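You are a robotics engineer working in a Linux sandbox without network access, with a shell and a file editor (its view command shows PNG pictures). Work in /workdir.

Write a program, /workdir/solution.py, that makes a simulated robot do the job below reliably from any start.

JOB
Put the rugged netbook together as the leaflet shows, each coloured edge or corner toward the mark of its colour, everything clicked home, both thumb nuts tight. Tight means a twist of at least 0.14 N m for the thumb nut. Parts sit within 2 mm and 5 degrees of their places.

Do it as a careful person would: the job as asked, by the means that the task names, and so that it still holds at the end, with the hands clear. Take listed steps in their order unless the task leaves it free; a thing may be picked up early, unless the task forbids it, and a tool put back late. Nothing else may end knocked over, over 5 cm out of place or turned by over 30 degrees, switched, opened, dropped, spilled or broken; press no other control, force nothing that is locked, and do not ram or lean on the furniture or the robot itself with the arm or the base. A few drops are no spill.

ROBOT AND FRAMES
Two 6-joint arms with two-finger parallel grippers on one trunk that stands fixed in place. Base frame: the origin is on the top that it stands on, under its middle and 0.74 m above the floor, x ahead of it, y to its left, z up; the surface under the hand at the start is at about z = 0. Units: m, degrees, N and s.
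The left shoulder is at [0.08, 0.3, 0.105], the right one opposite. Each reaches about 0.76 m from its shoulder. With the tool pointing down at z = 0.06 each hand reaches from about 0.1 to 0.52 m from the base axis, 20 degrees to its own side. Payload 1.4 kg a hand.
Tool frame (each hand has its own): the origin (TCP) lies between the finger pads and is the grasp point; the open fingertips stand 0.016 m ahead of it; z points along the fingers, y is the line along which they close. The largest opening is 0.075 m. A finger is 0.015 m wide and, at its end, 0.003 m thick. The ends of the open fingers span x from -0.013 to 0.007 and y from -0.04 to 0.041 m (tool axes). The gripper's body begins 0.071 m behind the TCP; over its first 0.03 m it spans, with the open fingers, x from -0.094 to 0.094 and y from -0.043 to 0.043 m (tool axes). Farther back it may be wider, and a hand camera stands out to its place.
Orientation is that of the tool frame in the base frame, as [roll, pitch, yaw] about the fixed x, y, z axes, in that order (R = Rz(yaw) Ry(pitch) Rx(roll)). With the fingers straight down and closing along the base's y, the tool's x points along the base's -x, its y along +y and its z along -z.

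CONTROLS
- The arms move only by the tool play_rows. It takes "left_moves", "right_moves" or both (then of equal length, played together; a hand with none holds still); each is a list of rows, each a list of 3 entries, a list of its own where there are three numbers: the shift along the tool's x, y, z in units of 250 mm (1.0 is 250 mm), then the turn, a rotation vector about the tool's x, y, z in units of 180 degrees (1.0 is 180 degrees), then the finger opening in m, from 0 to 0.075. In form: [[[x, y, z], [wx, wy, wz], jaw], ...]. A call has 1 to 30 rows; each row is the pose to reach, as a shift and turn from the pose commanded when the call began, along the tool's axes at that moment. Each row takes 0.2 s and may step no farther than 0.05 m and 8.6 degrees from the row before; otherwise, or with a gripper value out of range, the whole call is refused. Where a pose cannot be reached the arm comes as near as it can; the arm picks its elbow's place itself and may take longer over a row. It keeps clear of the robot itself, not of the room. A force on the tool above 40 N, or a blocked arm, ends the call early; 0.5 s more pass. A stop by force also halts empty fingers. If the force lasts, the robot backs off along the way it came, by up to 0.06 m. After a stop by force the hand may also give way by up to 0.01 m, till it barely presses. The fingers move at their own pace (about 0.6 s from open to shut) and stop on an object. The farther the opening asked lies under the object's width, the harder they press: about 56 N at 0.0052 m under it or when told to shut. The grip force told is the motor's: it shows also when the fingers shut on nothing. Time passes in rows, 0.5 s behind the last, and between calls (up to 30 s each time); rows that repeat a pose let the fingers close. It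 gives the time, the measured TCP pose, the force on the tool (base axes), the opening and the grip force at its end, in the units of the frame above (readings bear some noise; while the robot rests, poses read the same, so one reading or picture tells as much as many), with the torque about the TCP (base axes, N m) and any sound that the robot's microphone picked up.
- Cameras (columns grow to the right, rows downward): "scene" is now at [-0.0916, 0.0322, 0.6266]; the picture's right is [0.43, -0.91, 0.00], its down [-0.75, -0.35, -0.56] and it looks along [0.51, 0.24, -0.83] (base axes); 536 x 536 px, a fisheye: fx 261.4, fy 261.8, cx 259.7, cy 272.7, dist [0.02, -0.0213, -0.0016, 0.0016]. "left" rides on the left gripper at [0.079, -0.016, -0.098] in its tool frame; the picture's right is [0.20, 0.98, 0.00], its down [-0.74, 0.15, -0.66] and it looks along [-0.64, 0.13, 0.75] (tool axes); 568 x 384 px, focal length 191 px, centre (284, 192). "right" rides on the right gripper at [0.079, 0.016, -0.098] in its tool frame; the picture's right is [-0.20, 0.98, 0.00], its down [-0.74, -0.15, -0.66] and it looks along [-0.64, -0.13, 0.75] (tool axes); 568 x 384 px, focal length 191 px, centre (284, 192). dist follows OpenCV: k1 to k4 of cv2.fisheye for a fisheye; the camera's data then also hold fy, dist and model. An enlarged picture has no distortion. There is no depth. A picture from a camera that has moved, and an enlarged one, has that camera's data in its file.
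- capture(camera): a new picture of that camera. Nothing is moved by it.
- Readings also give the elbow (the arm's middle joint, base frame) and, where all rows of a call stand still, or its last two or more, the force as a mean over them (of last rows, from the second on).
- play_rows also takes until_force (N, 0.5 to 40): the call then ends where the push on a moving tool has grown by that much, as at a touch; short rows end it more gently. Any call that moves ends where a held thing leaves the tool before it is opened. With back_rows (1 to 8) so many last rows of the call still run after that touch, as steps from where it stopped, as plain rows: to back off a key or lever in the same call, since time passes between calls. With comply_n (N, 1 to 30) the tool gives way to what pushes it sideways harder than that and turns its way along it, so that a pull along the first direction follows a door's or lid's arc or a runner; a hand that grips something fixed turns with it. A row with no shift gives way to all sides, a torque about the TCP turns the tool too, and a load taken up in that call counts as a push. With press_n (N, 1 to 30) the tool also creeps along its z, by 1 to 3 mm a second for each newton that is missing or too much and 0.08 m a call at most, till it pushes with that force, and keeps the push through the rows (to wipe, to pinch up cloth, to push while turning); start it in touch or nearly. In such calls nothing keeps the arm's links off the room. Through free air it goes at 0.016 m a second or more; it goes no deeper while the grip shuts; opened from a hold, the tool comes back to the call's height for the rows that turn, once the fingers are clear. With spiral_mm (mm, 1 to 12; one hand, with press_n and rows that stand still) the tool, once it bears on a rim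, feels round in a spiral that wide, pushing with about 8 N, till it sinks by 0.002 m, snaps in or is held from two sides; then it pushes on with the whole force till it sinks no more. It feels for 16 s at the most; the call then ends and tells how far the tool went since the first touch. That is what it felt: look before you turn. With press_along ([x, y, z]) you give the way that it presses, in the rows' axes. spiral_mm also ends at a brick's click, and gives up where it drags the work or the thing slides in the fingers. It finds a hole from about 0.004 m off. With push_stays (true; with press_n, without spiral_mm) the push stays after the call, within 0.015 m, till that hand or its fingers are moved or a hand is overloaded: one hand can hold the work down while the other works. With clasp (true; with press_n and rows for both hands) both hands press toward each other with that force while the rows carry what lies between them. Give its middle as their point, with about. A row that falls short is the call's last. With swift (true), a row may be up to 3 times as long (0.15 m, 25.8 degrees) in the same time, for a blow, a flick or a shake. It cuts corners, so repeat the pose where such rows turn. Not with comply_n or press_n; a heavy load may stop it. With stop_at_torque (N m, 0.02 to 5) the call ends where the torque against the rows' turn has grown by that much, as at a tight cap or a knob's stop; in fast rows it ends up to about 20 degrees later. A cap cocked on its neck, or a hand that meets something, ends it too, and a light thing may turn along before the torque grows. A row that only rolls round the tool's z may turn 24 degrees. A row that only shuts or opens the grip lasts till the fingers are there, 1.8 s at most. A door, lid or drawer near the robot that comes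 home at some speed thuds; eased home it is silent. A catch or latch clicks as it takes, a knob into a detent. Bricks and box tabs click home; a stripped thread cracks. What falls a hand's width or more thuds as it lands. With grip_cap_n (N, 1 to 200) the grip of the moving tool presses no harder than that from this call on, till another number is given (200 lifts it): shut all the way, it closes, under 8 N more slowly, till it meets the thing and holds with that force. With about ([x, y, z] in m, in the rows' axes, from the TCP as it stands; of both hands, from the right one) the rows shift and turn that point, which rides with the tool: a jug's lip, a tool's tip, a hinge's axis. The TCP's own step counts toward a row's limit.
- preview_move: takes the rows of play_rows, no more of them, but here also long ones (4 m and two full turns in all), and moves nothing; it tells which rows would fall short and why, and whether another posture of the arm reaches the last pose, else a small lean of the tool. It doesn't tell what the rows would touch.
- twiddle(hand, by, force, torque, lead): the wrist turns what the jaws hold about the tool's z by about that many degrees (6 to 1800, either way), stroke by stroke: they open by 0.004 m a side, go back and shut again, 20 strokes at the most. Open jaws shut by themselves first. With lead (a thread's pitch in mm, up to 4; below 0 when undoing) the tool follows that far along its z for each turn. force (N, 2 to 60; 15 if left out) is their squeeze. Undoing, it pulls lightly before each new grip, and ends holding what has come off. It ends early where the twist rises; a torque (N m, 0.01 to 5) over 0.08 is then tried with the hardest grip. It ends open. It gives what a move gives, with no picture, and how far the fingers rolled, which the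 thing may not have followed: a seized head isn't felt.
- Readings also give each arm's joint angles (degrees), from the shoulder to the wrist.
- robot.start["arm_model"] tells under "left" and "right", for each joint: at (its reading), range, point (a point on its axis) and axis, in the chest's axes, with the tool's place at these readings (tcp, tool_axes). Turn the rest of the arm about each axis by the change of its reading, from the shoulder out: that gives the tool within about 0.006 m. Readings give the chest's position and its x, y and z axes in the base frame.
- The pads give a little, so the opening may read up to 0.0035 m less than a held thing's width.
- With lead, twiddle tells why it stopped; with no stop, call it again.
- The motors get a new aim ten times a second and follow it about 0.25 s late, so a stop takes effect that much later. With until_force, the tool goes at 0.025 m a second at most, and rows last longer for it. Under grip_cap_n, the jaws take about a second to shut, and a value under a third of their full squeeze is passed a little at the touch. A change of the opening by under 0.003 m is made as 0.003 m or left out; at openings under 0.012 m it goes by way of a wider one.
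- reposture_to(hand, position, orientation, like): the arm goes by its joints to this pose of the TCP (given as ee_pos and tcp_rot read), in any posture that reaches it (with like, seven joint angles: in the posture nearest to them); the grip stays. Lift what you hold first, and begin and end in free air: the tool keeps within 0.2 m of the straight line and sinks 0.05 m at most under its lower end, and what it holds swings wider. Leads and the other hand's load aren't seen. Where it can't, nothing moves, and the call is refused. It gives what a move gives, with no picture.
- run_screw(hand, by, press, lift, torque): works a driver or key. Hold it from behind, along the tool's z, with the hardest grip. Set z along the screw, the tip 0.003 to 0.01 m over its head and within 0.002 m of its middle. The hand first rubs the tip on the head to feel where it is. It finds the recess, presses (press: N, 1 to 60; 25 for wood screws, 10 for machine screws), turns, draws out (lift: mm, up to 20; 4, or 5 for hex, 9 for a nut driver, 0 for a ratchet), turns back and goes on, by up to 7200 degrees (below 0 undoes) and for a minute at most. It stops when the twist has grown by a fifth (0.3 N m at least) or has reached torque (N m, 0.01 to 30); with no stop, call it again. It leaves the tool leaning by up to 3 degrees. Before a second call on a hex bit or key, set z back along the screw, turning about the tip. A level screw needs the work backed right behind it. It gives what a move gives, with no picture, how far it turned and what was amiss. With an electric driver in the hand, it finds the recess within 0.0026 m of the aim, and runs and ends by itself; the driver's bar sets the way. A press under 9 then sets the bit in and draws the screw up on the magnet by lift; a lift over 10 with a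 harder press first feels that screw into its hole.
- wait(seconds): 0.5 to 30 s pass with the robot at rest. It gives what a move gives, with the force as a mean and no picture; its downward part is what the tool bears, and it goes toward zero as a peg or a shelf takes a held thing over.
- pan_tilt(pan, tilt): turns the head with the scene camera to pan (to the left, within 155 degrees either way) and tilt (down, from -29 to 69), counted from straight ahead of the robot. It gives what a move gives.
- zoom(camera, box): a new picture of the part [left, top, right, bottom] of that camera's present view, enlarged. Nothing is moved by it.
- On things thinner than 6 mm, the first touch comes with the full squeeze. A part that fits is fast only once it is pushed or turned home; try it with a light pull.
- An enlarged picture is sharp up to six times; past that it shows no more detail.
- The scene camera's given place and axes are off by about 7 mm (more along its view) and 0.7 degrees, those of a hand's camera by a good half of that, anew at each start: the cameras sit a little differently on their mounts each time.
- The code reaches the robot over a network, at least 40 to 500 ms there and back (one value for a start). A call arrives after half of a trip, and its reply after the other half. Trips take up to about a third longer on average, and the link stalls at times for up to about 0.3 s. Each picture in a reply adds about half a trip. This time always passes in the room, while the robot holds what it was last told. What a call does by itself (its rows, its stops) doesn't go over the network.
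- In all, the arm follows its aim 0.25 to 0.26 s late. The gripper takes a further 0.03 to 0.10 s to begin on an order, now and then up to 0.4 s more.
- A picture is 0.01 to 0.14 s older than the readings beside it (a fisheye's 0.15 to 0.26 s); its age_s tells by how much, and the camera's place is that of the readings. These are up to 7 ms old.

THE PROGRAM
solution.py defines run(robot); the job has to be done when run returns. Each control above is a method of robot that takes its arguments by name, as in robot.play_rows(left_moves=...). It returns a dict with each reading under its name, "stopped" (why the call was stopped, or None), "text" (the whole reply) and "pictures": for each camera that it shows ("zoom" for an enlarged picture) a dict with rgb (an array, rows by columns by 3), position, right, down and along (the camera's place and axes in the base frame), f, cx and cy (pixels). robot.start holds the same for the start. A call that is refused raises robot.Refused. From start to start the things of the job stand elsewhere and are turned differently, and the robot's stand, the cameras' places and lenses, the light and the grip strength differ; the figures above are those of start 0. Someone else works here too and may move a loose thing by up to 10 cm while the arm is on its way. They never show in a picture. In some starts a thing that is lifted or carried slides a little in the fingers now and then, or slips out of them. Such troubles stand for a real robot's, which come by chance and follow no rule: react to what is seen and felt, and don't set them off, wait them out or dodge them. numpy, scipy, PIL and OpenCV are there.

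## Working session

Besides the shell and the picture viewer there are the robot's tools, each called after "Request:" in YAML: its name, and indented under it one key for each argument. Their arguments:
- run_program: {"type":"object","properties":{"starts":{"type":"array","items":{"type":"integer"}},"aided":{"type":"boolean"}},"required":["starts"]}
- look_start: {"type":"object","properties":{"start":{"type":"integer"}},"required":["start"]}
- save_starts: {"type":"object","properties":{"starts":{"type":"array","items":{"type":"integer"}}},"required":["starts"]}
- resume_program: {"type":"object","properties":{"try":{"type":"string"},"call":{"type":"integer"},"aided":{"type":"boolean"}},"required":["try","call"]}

Start 0 reads:
t: 0.0
left_ee_pos: [0.3976, 0.2935, 0.1138]
left_tcp_rot: [-179.1, -0.5, -179.6]
left_ft_force: [-1.0, -0.9, 0.5]
left_torque: [-0.03, -0.02, 0.03]
left_width: 0.075
left_grip_force: 0.1
left_joint angles: [0.5, 25.0, 0.0, 76.6, 78.9, 89.1, 0.9]
left_elbow: [0.192, 0.299, 0.344]
right_ee_pos: [0.3989, -0.2943, 0.1217]
right_tcp_rot: [179.4, -0.9, 179.4]
right_ft_force: [-0.5, 0.9, 0.6]
right_torque: [0.02, 0.0, 0.0]
right_width: 0.075
right_grip_force: 0.0
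right_joint angles: [0.5, 25.9, 0.0, 73.6, 81.4, 89.4, 1.0]
right_elbow: [0.1949, -0.2989, 0.3429]
chest position: [0.0001, -0.0, 0.1048]
chest axes: [[1.0, 0.0, 0.0], [0.0, 1.0, 0.0], [0.0, 0.0, 1.0]]
head pan, tilt: [25.2, 56.0]
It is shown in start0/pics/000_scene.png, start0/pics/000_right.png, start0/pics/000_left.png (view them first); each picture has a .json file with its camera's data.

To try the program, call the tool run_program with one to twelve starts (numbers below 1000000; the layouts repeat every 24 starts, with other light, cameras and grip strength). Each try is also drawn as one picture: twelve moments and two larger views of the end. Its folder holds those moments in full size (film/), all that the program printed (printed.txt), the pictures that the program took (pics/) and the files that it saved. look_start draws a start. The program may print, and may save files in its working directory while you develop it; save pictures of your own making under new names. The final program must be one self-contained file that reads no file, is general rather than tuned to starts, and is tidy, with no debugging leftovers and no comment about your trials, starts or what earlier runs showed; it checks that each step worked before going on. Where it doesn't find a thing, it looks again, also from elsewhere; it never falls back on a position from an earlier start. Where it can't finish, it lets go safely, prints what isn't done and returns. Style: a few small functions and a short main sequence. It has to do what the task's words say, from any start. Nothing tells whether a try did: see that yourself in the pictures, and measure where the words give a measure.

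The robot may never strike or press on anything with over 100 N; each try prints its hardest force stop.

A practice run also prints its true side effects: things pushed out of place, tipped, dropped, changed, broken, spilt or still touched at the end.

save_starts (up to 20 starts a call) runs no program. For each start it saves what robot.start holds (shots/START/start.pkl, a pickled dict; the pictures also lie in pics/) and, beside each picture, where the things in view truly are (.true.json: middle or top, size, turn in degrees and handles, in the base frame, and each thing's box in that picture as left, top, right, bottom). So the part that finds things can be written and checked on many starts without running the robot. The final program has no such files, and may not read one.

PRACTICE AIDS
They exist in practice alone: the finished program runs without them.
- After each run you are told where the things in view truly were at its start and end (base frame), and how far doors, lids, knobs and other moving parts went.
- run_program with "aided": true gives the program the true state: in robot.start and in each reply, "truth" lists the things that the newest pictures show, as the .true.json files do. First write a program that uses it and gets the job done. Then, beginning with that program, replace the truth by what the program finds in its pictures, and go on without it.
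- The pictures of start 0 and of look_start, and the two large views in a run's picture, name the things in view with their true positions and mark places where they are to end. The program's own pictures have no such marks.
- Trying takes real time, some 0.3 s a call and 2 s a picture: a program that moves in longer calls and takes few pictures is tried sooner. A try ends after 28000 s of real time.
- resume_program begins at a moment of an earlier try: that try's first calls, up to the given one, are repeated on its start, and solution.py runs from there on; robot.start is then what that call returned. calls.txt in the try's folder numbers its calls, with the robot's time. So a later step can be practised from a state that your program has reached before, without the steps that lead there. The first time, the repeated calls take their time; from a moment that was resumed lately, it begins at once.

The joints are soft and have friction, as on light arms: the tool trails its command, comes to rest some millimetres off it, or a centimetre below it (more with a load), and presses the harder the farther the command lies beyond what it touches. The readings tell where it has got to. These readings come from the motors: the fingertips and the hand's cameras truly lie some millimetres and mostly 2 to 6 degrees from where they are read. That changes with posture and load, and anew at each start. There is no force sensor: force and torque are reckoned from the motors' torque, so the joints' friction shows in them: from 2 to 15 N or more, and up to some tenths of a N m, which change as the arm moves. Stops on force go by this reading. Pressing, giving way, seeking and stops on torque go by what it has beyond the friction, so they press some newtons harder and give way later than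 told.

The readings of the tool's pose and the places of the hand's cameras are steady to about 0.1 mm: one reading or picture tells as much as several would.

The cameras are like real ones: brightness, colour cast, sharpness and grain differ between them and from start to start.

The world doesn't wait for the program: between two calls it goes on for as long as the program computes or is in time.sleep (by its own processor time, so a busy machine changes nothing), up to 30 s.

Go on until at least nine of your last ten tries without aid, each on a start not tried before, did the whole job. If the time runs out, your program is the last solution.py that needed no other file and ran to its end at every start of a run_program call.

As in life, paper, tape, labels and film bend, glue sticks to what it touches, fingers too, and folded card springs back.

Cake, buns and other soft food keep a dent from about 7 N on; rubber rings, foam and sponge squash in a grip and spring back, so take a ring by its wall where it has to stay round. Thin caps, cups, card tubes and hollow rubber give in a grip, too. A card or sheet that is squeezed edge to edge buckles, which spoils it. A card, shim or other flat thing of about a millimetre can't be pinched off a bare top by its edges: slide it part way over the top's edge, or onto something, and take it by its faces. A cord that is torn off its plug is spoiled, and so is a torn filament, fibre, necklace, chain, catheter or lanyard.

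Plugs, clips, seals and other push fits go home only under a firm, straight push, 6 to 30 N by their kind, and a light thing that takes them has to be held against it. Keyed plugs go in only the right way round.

```bash
cd /workdir; ls -laR . | head -50; cat start0/pics/*.json; nproc; free -g; python3 -V; python3 -c "import cv2, numpy, scipy; print(cv2.__version__, numpy.__version__, scipy.__version__)"; pip list 2>/dev/null
```

```text
.:
total 16
drwxr-xr-x  4 agent agent 4096 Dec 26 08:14 .
drwxr-xr-x 22 root  root  4096 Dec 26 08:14 ..
drwxr-xr-x  2 agent agent 4096 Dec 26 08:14 pics
drwxr-xr-x  3 agent agent 4096 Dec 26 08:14 start0

./pics:
total 8
drwxr-xr-x 2 agent agent 4096 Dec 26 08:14 .
drwxr-xr-x 4 agent agent 4096 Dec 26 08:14 ..

./start0:
total 12
drwxr-xr-x 3 agent agent 4096 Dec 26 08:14 .
drwxr-xr-x 4 agent agent 4096 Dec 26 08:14 ..
drwxr-xr-x 2 agent agent 4096 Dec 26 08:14 pics

./start0/pics:
total 996
drwxr-xr-x 2 agent agent   4096 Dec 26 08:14 .
drwxr-xr-x 3 agent agent   4096 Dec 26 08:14 ..
-rw-r--r-- 1 agent agent    198 Jan  1  1970 000_left.json
-rw-r--r-- 1 agent agent 337208 Jan  1  1970 000_left.png
-rw-r--r-- 1 agent agent    197 Jan  1  1970 000_right.json
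-rw-r--r-- 1 agent agent 218300 Jan  1  1970 000_right.png
-rw-r--r-- 1 agent agent    274 Jan  1  1970 000_scene.json
-rw-r--r-- 1 agent agent 437894 Jan  1  1970 000_scene.png
{"position": [0.3198, 0.2775, 0.2122], "right": [-0.2108, 0.9774, -0.0146], "down": [0.743, 0.1699, 0.6473], "along": [0.6352, 0.1256, -0.7621], "f": 191.0, "cx": 284.0, "cy": 192.0, "age_s": 0.044}{"position": [0.3222, -0.2791, 0.2212], "right": [0.2114, 0.9774, 0.0068], "down": [0.747, -0.166, 0.6439], "along": [0.6304, -0.131, -0.7652], "f": 191.0, "cx": 284.0, "cy": 192.0, "age_s": 0.031}{"position": [-0.0916, 0.0322, 0.6266], "right": [0.4252, -0.9051, 0.0], "down": [-0.7507, -0.3527, -0.5586], "along": [0.5055, 0.2375, -0.8295], "f": 261.4, "cx": 259.7, "cy": 272.7, "fy": 261.8, "dist": [0.02, -0.0213, -0.0016, 0.0016], "model": "fisheye", "age_s": 0.191}2
               total        used        free      shared  buff/cache   available
Mem:               3           0           3           0           0           3
Swap:              0           0           0
Python 3.13.15
4.12.0 2.3.5 1.16.1
```

View /workdir/start0/pics/000_scene.png

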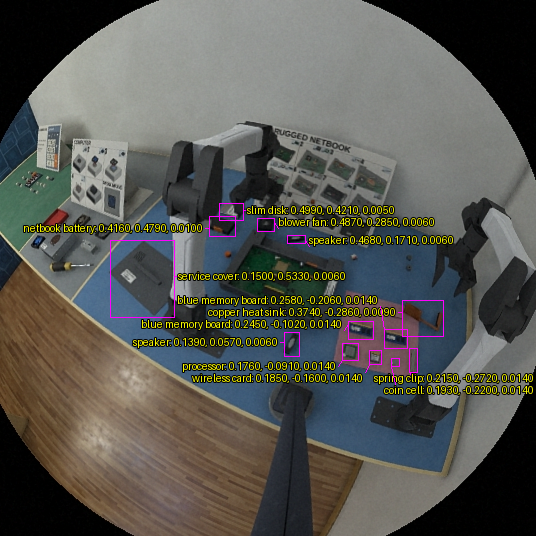

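View /workdir/start0/pics/000_right.png

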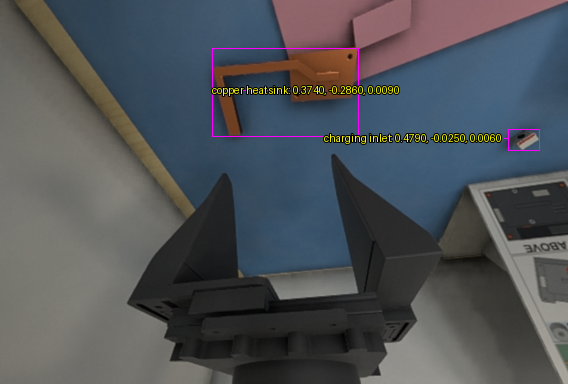

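View /workdir/start0/pics/000_left.png

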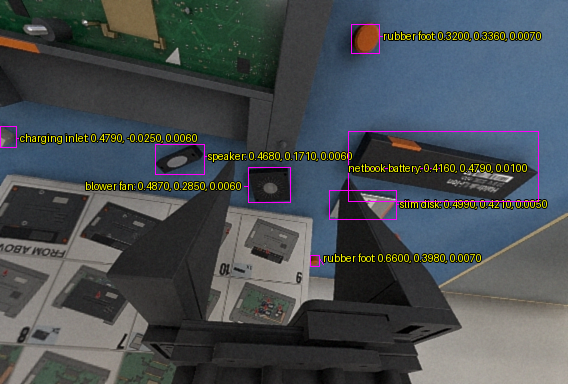

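Request:
save_starts:
  starts: [0,1,2,3,4,5,6,7,8,9,10,11,12,13,14,15,16,17,18,19]

```text
shots/0: start.pkl, pics/000_scene.true.json, pics/000_right.true.json, pics/000_left.true.json
shots/1: start.pkl, pics/000_scene.true.json, pics/000_right.true.json, pics/000_left.true.json
shots/2: start.pkl, pics/000_scene.true.json, pics/000_right.true.json, pics/000_left.true.json
shots/3: start.pkl, pics/000_scene.true.json, pics/000_right.true.json, pics/000_left.true.json
shots/4: start.pkl, pics/000_scene.true.json, pics/000_right.true.json, pics/000_left.true.json
shots/5: start.pkl, pics/000_scene.true.json, pics/000_right.true.json, pics/000_left.true.json
shots/6: start.pkl, pics/000_scene.true.json, pics/000_right.true.json, pics/000_left.true.json
shots/7: start.pkl, pics/000_scene.true.json, pics/000_right.true.json, pics/000_left.true.json
shots/8: start.pkl, pics/000_scene.true.json, pics/000_right.true.json, pics/000_left.true.json
shots/9: start.pkl, pics/000_scene.true.json, pics/000_right.true.json, pics/000_left.true.json
shots/10: start.pkl, pics/000_scene.true.json, pics/000_right.true.json, pics/000_left.true.json
shots/11: start.pkl, pics/000_scene.true.json, pics/000_right.true.json, pics/000_left.true.json
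shots/12: start.pkl, pics/000_scene.true.json, pics/000_right.true.json, pics/000_left.true.json
shots/13: start.pkl, pics/000_scene.true.json, pics/000_right.true.json, pics/000_left.true.json
shots/14: start.pkl, pics/000_scene.true.json, pics/000_right.true.json, pics/000_left.true.json
shots/15: start.pkl, pics/000_scene.true.json, pics/000_right.true.json, pics/000_left.true.json
shots/16: start.pkl, pics/000_scene.true.json, pics/000_right.true.json, pics/000_left.true.json
shots/17: start.pkl, pics/000_scene.true.json, pics/000_right.true.json, pics/000_left.true.json
shots/18: start.pkl, pics/000_scene.true.json, pics/000_right.true.json, pics/000_left.true.json
shots/19: start.pkl, pics/000_scene.true.json, pics/000_right.true.json, pics/000_left.true.json
```

```bash
cd /workdir; cat > solution.py <<'EOF'
import pickle
def run(robot):
    print({k:v for k,v in robot.start.items() if k not in('pictures',)})
    r=robot.zoom(camera='scene', box=[260,115,400,235])
    print(r['text'])
    print({k:v for k,v in r['pictures']['zoom'].items() if k!='rgb'}, r['pictures']['zoom']['rgb'].shape)
    r=robot.zoom(camera='scene', box=[260,120,335,195])
    r=robot.zoom(camera='scene', box=[325,135,400,210])
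    r=robot.zoom(camera='scene', box=[215,215,355,335])
    r=robot.zoom(camera='scene', box=[325,280,450,390])
    r=robot.pan_tilt(pan=10,tilt=45)
    print(r['text'])
EOF
```

```text
(no output)
```

Request:
run_program:
  starts: [0]
  aided: true

```text
start 0: the program ran to its end; ended at 2 s after 6 calls; force stops 0; side effects: none; picture: runs/002_start0/film.png
truly, at the start (base frame, m): processor middle [0.176, -0.091, 0.014], turned 7.0 degrees; blower fan middle [0.487, 0.285, 0.006], turned 106.0 degrees; copper heat sink middle [0.374, -0.286, 0.009], turned 82.0 degrees; slim disk middle [0.499, 0.421, 0.005], turned 0.0 degrees; charging inlet middle [0.479, -0.025, 0.006], turned -136.0 degrees; speaker middle [0.139, 0.057, 0.006], turned -3.0 degrees; speaker middle [0.468, 0.171, 0.006], turned 124.0 degrees; service cover middle [0.15, 0.533, 0.006], turned -101.0 degrees; spring clip middle [0.215, -0.272, 0.014], turned -23.0 degrees; blue memory board middle [0.245, -0.102, 0.014], turned -83.0 degrees; blue memory board middle [0.258, -0.206, 0.014], turned -83.0 degrees; wireless card middle [0.185, -0.16, 0.014], turned -83.0 degrees; coin cell middle [0.193, -0.22, 0.014], turned -83.0 degrees; netbook battery middle [0.416, 0.479, 0.01], turned -90.0 degrees; rubber foot middle [0.32, 0.336, 0.007], turned -8.0 degrees; rubber foot middle [0.66, 0.398, 0.007], turned -59.0 degrees
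truly, at the end (base frame, m): processor middle [0.176, -0.091, 0.014], turned 7.0 degrees; blower fan middle [0.487, 0.285, 0.006], turned 106.0 degrees; copper heat sink middle [0.374, -0.286, 0.009], turned 82.0 degrees; slim disk middle [0.499, 0.421, 0.005], turned 0.0 degrees; charging inlet middle [0.479, -0.025, 0.006], turned -136.0 degrees; speaker middle [0.139, 0.057, 0.006], turned -3.0 degrees; speaker middle [0.468, 0.171, 0.006], turned 124.0 degrees; service cover middle [0.15, 0.533, 0.006], turned -101.0 degrees; spring clip middle [0.215, -0.272, 0.014], turned -23.0 degrees; blue memory board middle [0.245, -0.102, 0.014], turned -83.0 degrees; blue memory board middle [0.258, -0.206, 0.014], turned -83.0 degrees; wireless card middle [0.185, -0.16, 0.014], turned -83.0 degrees; coin cell middle [0.193, -0.22, 0.014], turned -83.0 degrees; thumb nut middle [0.527, -0.218, 0.005], turned -83.0 degrees; netbook battery middle [0.416, 0.479, 0.01], turned -90.0 degrees; rubber foot middle [0.32, 0.336, 0.007], turned -8.0 degrees
018, 0.018, 0.013], 'yaw': -59.0, 'tilt': 0, 'foot_top_z': [0.0, 0.013]}], 'arm_model': {'left': {'at': [0.54, 25.03, 0.0, 76.56, 78.89, 89.08, 0.94], 'range': [[-148.0, 173.0], [-88.0, 118.0], [0.0, 0.0], [2.0, 175.0], [-88.0, 88.0], [2.0, 178.0], [-118.0, 118.0]], 'point': [[0.06, 0.3, -0.0409], [0.08, 0.2998, 0.0], [0.08, 0.2998, 0.0], [0.1917, 0.2987, 0.2392], [0.4437, 0.2964, 0.2488], [0.4826, 0.296, 0.1745], [0.4428, 0.2959, 0.1395]], 'axis': [[0.0, 0.0, -1.0], [0.0094, 1.0, 0.0], [0.0, 0.0, 0.0], [0.0094, 1.0, 0.0], [0.0094, 1.0, 0.0], [0.9999, -0.0094, -0.0084], [0.0085, 0.016, 0.9998]], 'slides': [False, False, False, False, False, False, False], 'tcp': [0.3977, 0.2934, 0.0089], 'tool_axes': [[-0.9999, -0.0071, 0.0087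], [-0.0072, 0.9998, -0.0159], [-0.0085, -0.016, -0.9998]]}, 'right': {'at': [0.5, 25.86, 0.0, 73.59, 81.4, 89.36, 1.05], 'range': [[-148.0, 173.0], [-88.0, 118.0], [0.0, 0.0], [2.0, 175.0], [-88.0, 88.0], [2.0, 178.0], [-118.0, 118.0]], 'point': [[0.06, -0.3, -0.0409], [0.08, -0.2998, 0.0], [0.08, -0.2998, 0.0], [0.1952, -0.2988, 0.2376], [0.4467, -0.2966, 0.2565], [0.4851, -0.2963, 0.1819], [0.445, -0.2963, 0.1472]], 'axis': [[0.0, 0.0, 1.0], [-0.0087, 1.0, 0.0], [0.0, 0.0, 0.0], [-0.0087, 1.0, 0.0], [-0.0087, 1.0, 0.0], [-0.9999, -0.0087, 0.0149], [-0.015, 0.011, -0.9998]], 'slides': [False, False, False, False, False, False, False], 'tcp': [0.3991, -0.2944, 0.0169], 'tool_axes': [[-0.9998, 0.0096, 0.0151], [0.0098, 0.9999, 0.0109], [-0.015, 0.011, -0.9998]]}}}
2.98 times; it has an f, cx and cy of its own
{'position': array([-0.0916,  0.0322,  0.6266]), 'right': array([ 0.4252, -0.9051,  0.    ]), 'down': array([-0.7507, -0.3527, -0.5586]), 'along': array([ 0.5055,  0.2375, -0.8295]), 'f': 777.9, 'cx': -0.9, 'cy': 625.4, 'age_s': 0.195} (536, 536, 3)
t: 1.8
left_ee_pos: [0.3977, 0.2932, 0.1138]
left_tcp_rot: [-179.1, -0.5, -179.6]
left_ft_force: [-1.3, -0.2, -1.5]
left_torque: [0.0, 0.01, -0.03]
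left_width: 0.075
left_grip_force: 0.1
left_joint angles: [0.6, 25.0, 0.0, 76.6, 78.9, 89.1, 0.9]
left_elbow: [0.192, 0.299, 0.344]
right_ee_pos: [0.399, -0.2941, 0.1217]
right_tcp_rot: [179.4, -0.8, 179.5]
right_ft_force: [0.4, -0.3, -0.6]
right_torque: [-0.01, 0.02, 0.0]
right_width: 0.075
right_grip_force: 0.1
right_joint angles: [0.5, 25.9, 0.0, 73.6, 81.4, 89.3, 1.1]
right_elbow: [0.1949, -0.2989, 0.3429]
chest position: [0.0001, -0.0, 0.1048]
chest axes: [[1.0, 0.0, 0.0], [0.0, 1.0, 0.0], [0.0, 0.0, 1.0]]
head pan, tilt: [9.9, 45.1]
```

```bash
cd /workdir; ls -R runs | head -50; head -c 9000 runs/002_start0/printed.txt; cat runs/002_start0/calls.txt
```

```text
runs:
002_start0

runs/002_start0:
calls.txt
film
film.png
pics
printed.txt
solution.py

runs/002_start0/film:
00_0s.png
01_0s.png
02_0s.png
03_0s.png
04_0s.png
05_0s.png
06_2s.png
07_2s.png
08_2s.png
09_2s.png
10_2s.png
11_2s.png

runs/002_start0/pics:
000_left.json
000_left.png
000_right.json
000_right.png
000_scene.json
000_scene.png
001_zoom.json
001_zoom.png
002_zoom.json
002_zoom.png
003_zoom.json
003_zoom.png
004_zoom.json
004_zoom.png
005_zoom.json
005_zoom.png
{'stopped': None, 'text': 't: 0.0\nleft_ee_pos: [0.3976, 0.2935, 0.1138]\nleft_tcp_rot: [-179.1, -0.5, -179.6]\nleft_ft_force: [-1.0, -0.9, 0.5]\nleft_torque: [-0.03, -0.02, 0.03]\nleft_width: 0.075\nleft_grip_force: 0.1\nleft_joint angles: [0.5, 25.0, 0.0, 76.6, 78.9, 89.1, 0.9]\nleft_elbow: [0.192, 0.299, 0.344]\nright_ee_pos: [0.3989, -0.2943, 0.1217]\nright_tcp_rot: [179.4, -0.9, 179.4]\nright_ft_force: [-0.5, 0.9, 0.6]\nright_torque: [0.02, 0.0, 0.0]\nright_width: 0.075\nright_grip_force: 0.0\nright_joint angles: [0.5, 25.9, 0.0, 73.6, 81.4, 89.4, 1.0]\nright_elbow: [0.1949, -0.2989, 0.3429]\nchest position: [0.0001, -0.0, 0.1048]\nchest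 axes: [[1.0, 0.0, 0.0], [0.0, 1.0, 0.0], [0.0, 0.0, 1.0]]\nhead pan, tilt: [25.2, 56.0]', 't': 0.0, 'left_ee_pos': [0.3976, 0.2935, 0.1138], 'left_tcp_rot': [-179.1, -0.5, -179.6], 'left_ft_force': [-1.0, -0.9, 0.5], 'left_torque': [-0.03, -0.02, 0.03], 'left_width': 0.075, 'left_grip_force': 0.1, 'left_joint angles': [0.5, 25.0, 0.0, 76.6, 78.9, 89.1, 0.9], 'left_elbow': [0.192, 0.299, 0.344], 'right_ee_pos': [0.3989, -0.2943, 0.1217], 'right_tcp_rot': [179.4, -0.9, 179.4], 'right_ft_force': [-0.5, 0.9, 0.6], 'right_torque': [0.02, 0.0, 0.0], 'right_width': 0.075, 'right_grip_force': 0.0, 'right_joint angles': [0.5, 25.9, 0.0, 73.6, 81.4, 89.4, 1.0], 'right_elbow': [0.1949, -0.2989, 0.3429], 'chest position': [0.0001, -0.0, 0.1048], 'chest axes': [[1.0, 0.0, 0.0], [0.0, 1.0, 0.0], [0.0, 0.0, 1.0]], 'head pan, tilt': [25.2, 56.0], 'truth': [{'name': 'processor', 'centre': [0.176, -0.091, 0.014], 'size': [0.035, 0.035, 0.003], 'yaw': 7.0, 'tilt': 0, 'foot_top_z': [0.012, 0.015]}, {'name': 'blower fan', 'centre': [0.487, 0.285, 0.006], 'size': [0.05, 0.05, 0.011], 'yaw': 106.0, 'tilt': 0, 'foot_top_z': [0.0, 0.011]}, {'name': 'copper heat sink', 'centre': [0.374, -0.286, 0.009], 'size': [0.134, 0.071, 0.011], 'yaw': 82.0, 'tilt': 3, 'foot_top_z': [0.0, 0.018]}, {'name': 'slim disk', 'centre': [0.499, 0.421, 0.005], 'size': [0.054, 0.078, 0.009], 'yaw': 0.0, 'tilt': 0, 'foot_top_z': [0.0, 0.009]}, {'name': 'charging inlet', 'centre': [0.479, -0.025, 0.006], 'size': [0.014, 0.016, 0.012], 'yaw': -136.0, 'tilt': 0, 'foot_top_z': [0.0, 0.012]}, {'name': 'speaker', 'centre': [0.139, 0.057, 0.006], 'size': [0.056, 0.016, 0.012], 'yaw': -3.0, 'tilt': 0, 'foot_top_z': [0.0, 0.012]}, {'name': 'speaker', 'centre': [0.468, 0.171, 0.006], 'size': [0.056, 0.016, 0.012], 'yaw': 124.0,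 'tilt': 0, 'foot_top_z': [0.0, 0.012]}, {'name': 'service cover', 'centre': [0.15, 0.533, 0.006], 'size': [0.25, 0.164, 0.012], 'yaw': -101.0, 'tilt': 0, 'foot_top_z': [0.0, 0.012]}, {'name': 'spring clip', 'centre': [0.215, -0.272, 0.014], 'size': [0.062, 0.043, 0.003], 'yaw': -23.0, 'tilt': 0, 'foot_top_z': [0.012, 0.015]}, {'name': 'blue memory board', 'centre': [0.245, -0.102, 0.014], 'size': [0.068, 0.03, 0.004], 'yaw': -83.0, 'tilt': 0, 'foot_top_z': [0.012, 0.016]}, {'name': 'blue memory board', 'centre': [0.258, -0.206, 0.014], 'size': [0.068, 0.03, 0.004], 'yaw': -83.0, 'tilt': 0, 'foot_top_z': [0.012, 0.016]}, {'name': 'wireless card', 'centre': [0.185, -0.16, 0.014], 'size': [0.03, 0.027, 0.003], 'yaw': -83.0, 'tilt': 0, 'foot_top_z': [0.012, 0.015]}, {'name': 'coin cell', 'centre': [0.193, -0.22, 0.014], 'size': [0.02, 0.02, 0.003], 'yaw': -83.0, 'tilt': 0, 'foot_top_z': [0.012, 0.015]}, {'name': 'netbook battery', 'centre': [0.416, 0.479, 0.01], 'size': [0.206, 0.048, 0.02], 'yaw': -90.0, 'tilt': 0, 'foot_top_z': [0.0, 0.02]}, {'name': 'rubber foot', 'centre': [0.32, 0.336, 0.007], 'size': [0.018, 0.018, 0.013], 'yaw': -8.0, 'tilt': 0, 'foot_top_z': [0.0, 0.013]}, {'name': 'rubber foot', 'centre': [0.66, 0.398, 0.007], 'size': [0.018, 0.018, 0.013], 'yaw': -59.0, 'tilt': 0, 'foot_top_z': [0.0, 0.013]}], 'arm_model': {'left': {'at': [0.54, 25.03, 0.0, 76.56, 78.89, 89.08, 0.94], 'range': [[-148.0, 173.0], [-88.0, 118.0], [0.0, 0.0], [2.0, 175.0], [-88.0, 88.0], [2.0, 178.0], [-118.0, 118.0]], 'point': [[0.06, 0.3, -0.0409], [0.08, 0.2998, 0.0], [0.08, 0.2998, 0.0], [0.1917, 0.2987, 0.2392], [0.4437, 0.2964, 0.2488], [0.4826, 0.296, 0.1745], [0.4428, 0.2959, 0.1395]], 'axis': [[0.0, 0.0, -1.0], [0.0094, 1.0, 0.0], [0.0, 0.0, 0.0], [0.0094, 1.0, 0.0], [0.0094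, 1.0, 0.0], [0.9999, -0.0094, -0.0084], [0.0085, 0.016, 0.9998]], 'slides': [False, False, False, False, False, False, False], 'tcp': [0.3977, 0.2934, 0.0089], 'tool_axes': [[-0.9999, -0.0071, 0.0087], [-0.0072, 0.9998, -0.0159], [-0.0085, -0.016, -0.9998]]}, 'right': {'at': [0.5, 25.86, 0.0, 73.59, 81.4, 89.36, 1.05], 'range': [[-148.0, 173.0], [-88.0, 118.0], [0.0, 0.0], [2.0, 175.0], [-88.0, 88.0], [2.0, 178.0], [-118.0, 118.0]], 'point': [[0.06, -0.3, -0.0409], [0.08, -0.2998, 0.0], [0.08, -0.2998, 0.0], [0.1952, -0.2988, 0.2376], [0.4467, -0.2966, 0.2565], [0.4851, -0.2963, 0.1819], [0.445, -0.2963, 0.1472]], 'axis': [[0.0, 0.0, 1.0], [-0.0087, 1.0, 0.0], [0.0, 0.0, 0.0], [-0.0087, 1.0, 0.0], [-0.0087, 1.0, 0.0], [-0.9999, -0.0087, 0.0149], [-0.015, 0.011, -0.9998]], 'slides': [False, False, False, False, False, False, False], 'tcp': [0.3991, -0.2944, 0.0169], 'tool_axes': [[-0.9998, 0.0096, 0.0151], [0.0098, 0.9999, 0.0109], [-0.015, 0.011, -0.9998]]}}}
2.98 times; it has an f, cx and cy of its own
{'position': array([-0.0916,  0.0322,  0.6266]), 'right': array([ 0.4252, -0.9051,  0.    ]), 'down': array([-0.7507, -0.3527, -0.5586]), 'along': array([ 0.5055,  0.2375, -0.8295]), 'f': 777.9, 'cx': -0.9, 'cy': 625.4, 'age_s': 0.195} (536, 536, 3)
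t: 1.8
left_ee_pos: [0.3977, 0.2932, 0.1138]
left_tcp_rot: [-179.1, -0.5, -179.6]
left_ft_force: [-1.3, -0.2, -1.5]
left_torque: [0.0, 0.01, -0.03]
left_width: 0.075
left_grip_force: 0.1
left_joint angles: [0.6, 25.0, 0.0, 76.6, 78.9, 89.1, 0.9]
left_elbow: [0.192, 0.299, 0.344]
right_ee_pos: [0.399, -0.2941, 0.1217]
right_tcp_rot: [179.4, -0.8, 179.5]
right_ft_force: [0.4, -0.3, -0.6]
right_torque: [-0.01, 0.02, 0.0]
right_width: 0.075
right_grip_force: 0.1
right_joint angles: [0.5, 25.9, 0.0, 73.6, 81.4, 89.3, 1.1]
right_elbow: [0.1949, -0.2989, 0.3429]
chest position: [0.0001, -0.0, 0.1048]
chest axes: [[1.0, 0.0, 0.0], [0.0, 1.0, 0.0], [0.0, 0.0, 1.0]]
head pan, tilt: [9.9, 45.1]
1 0.1 s zoom
2 0.2 s zoom
3 0.3 s zoom
4 0.4 s zoom
5 0.5 s zoom
6 1.8 s pan_tilt
```

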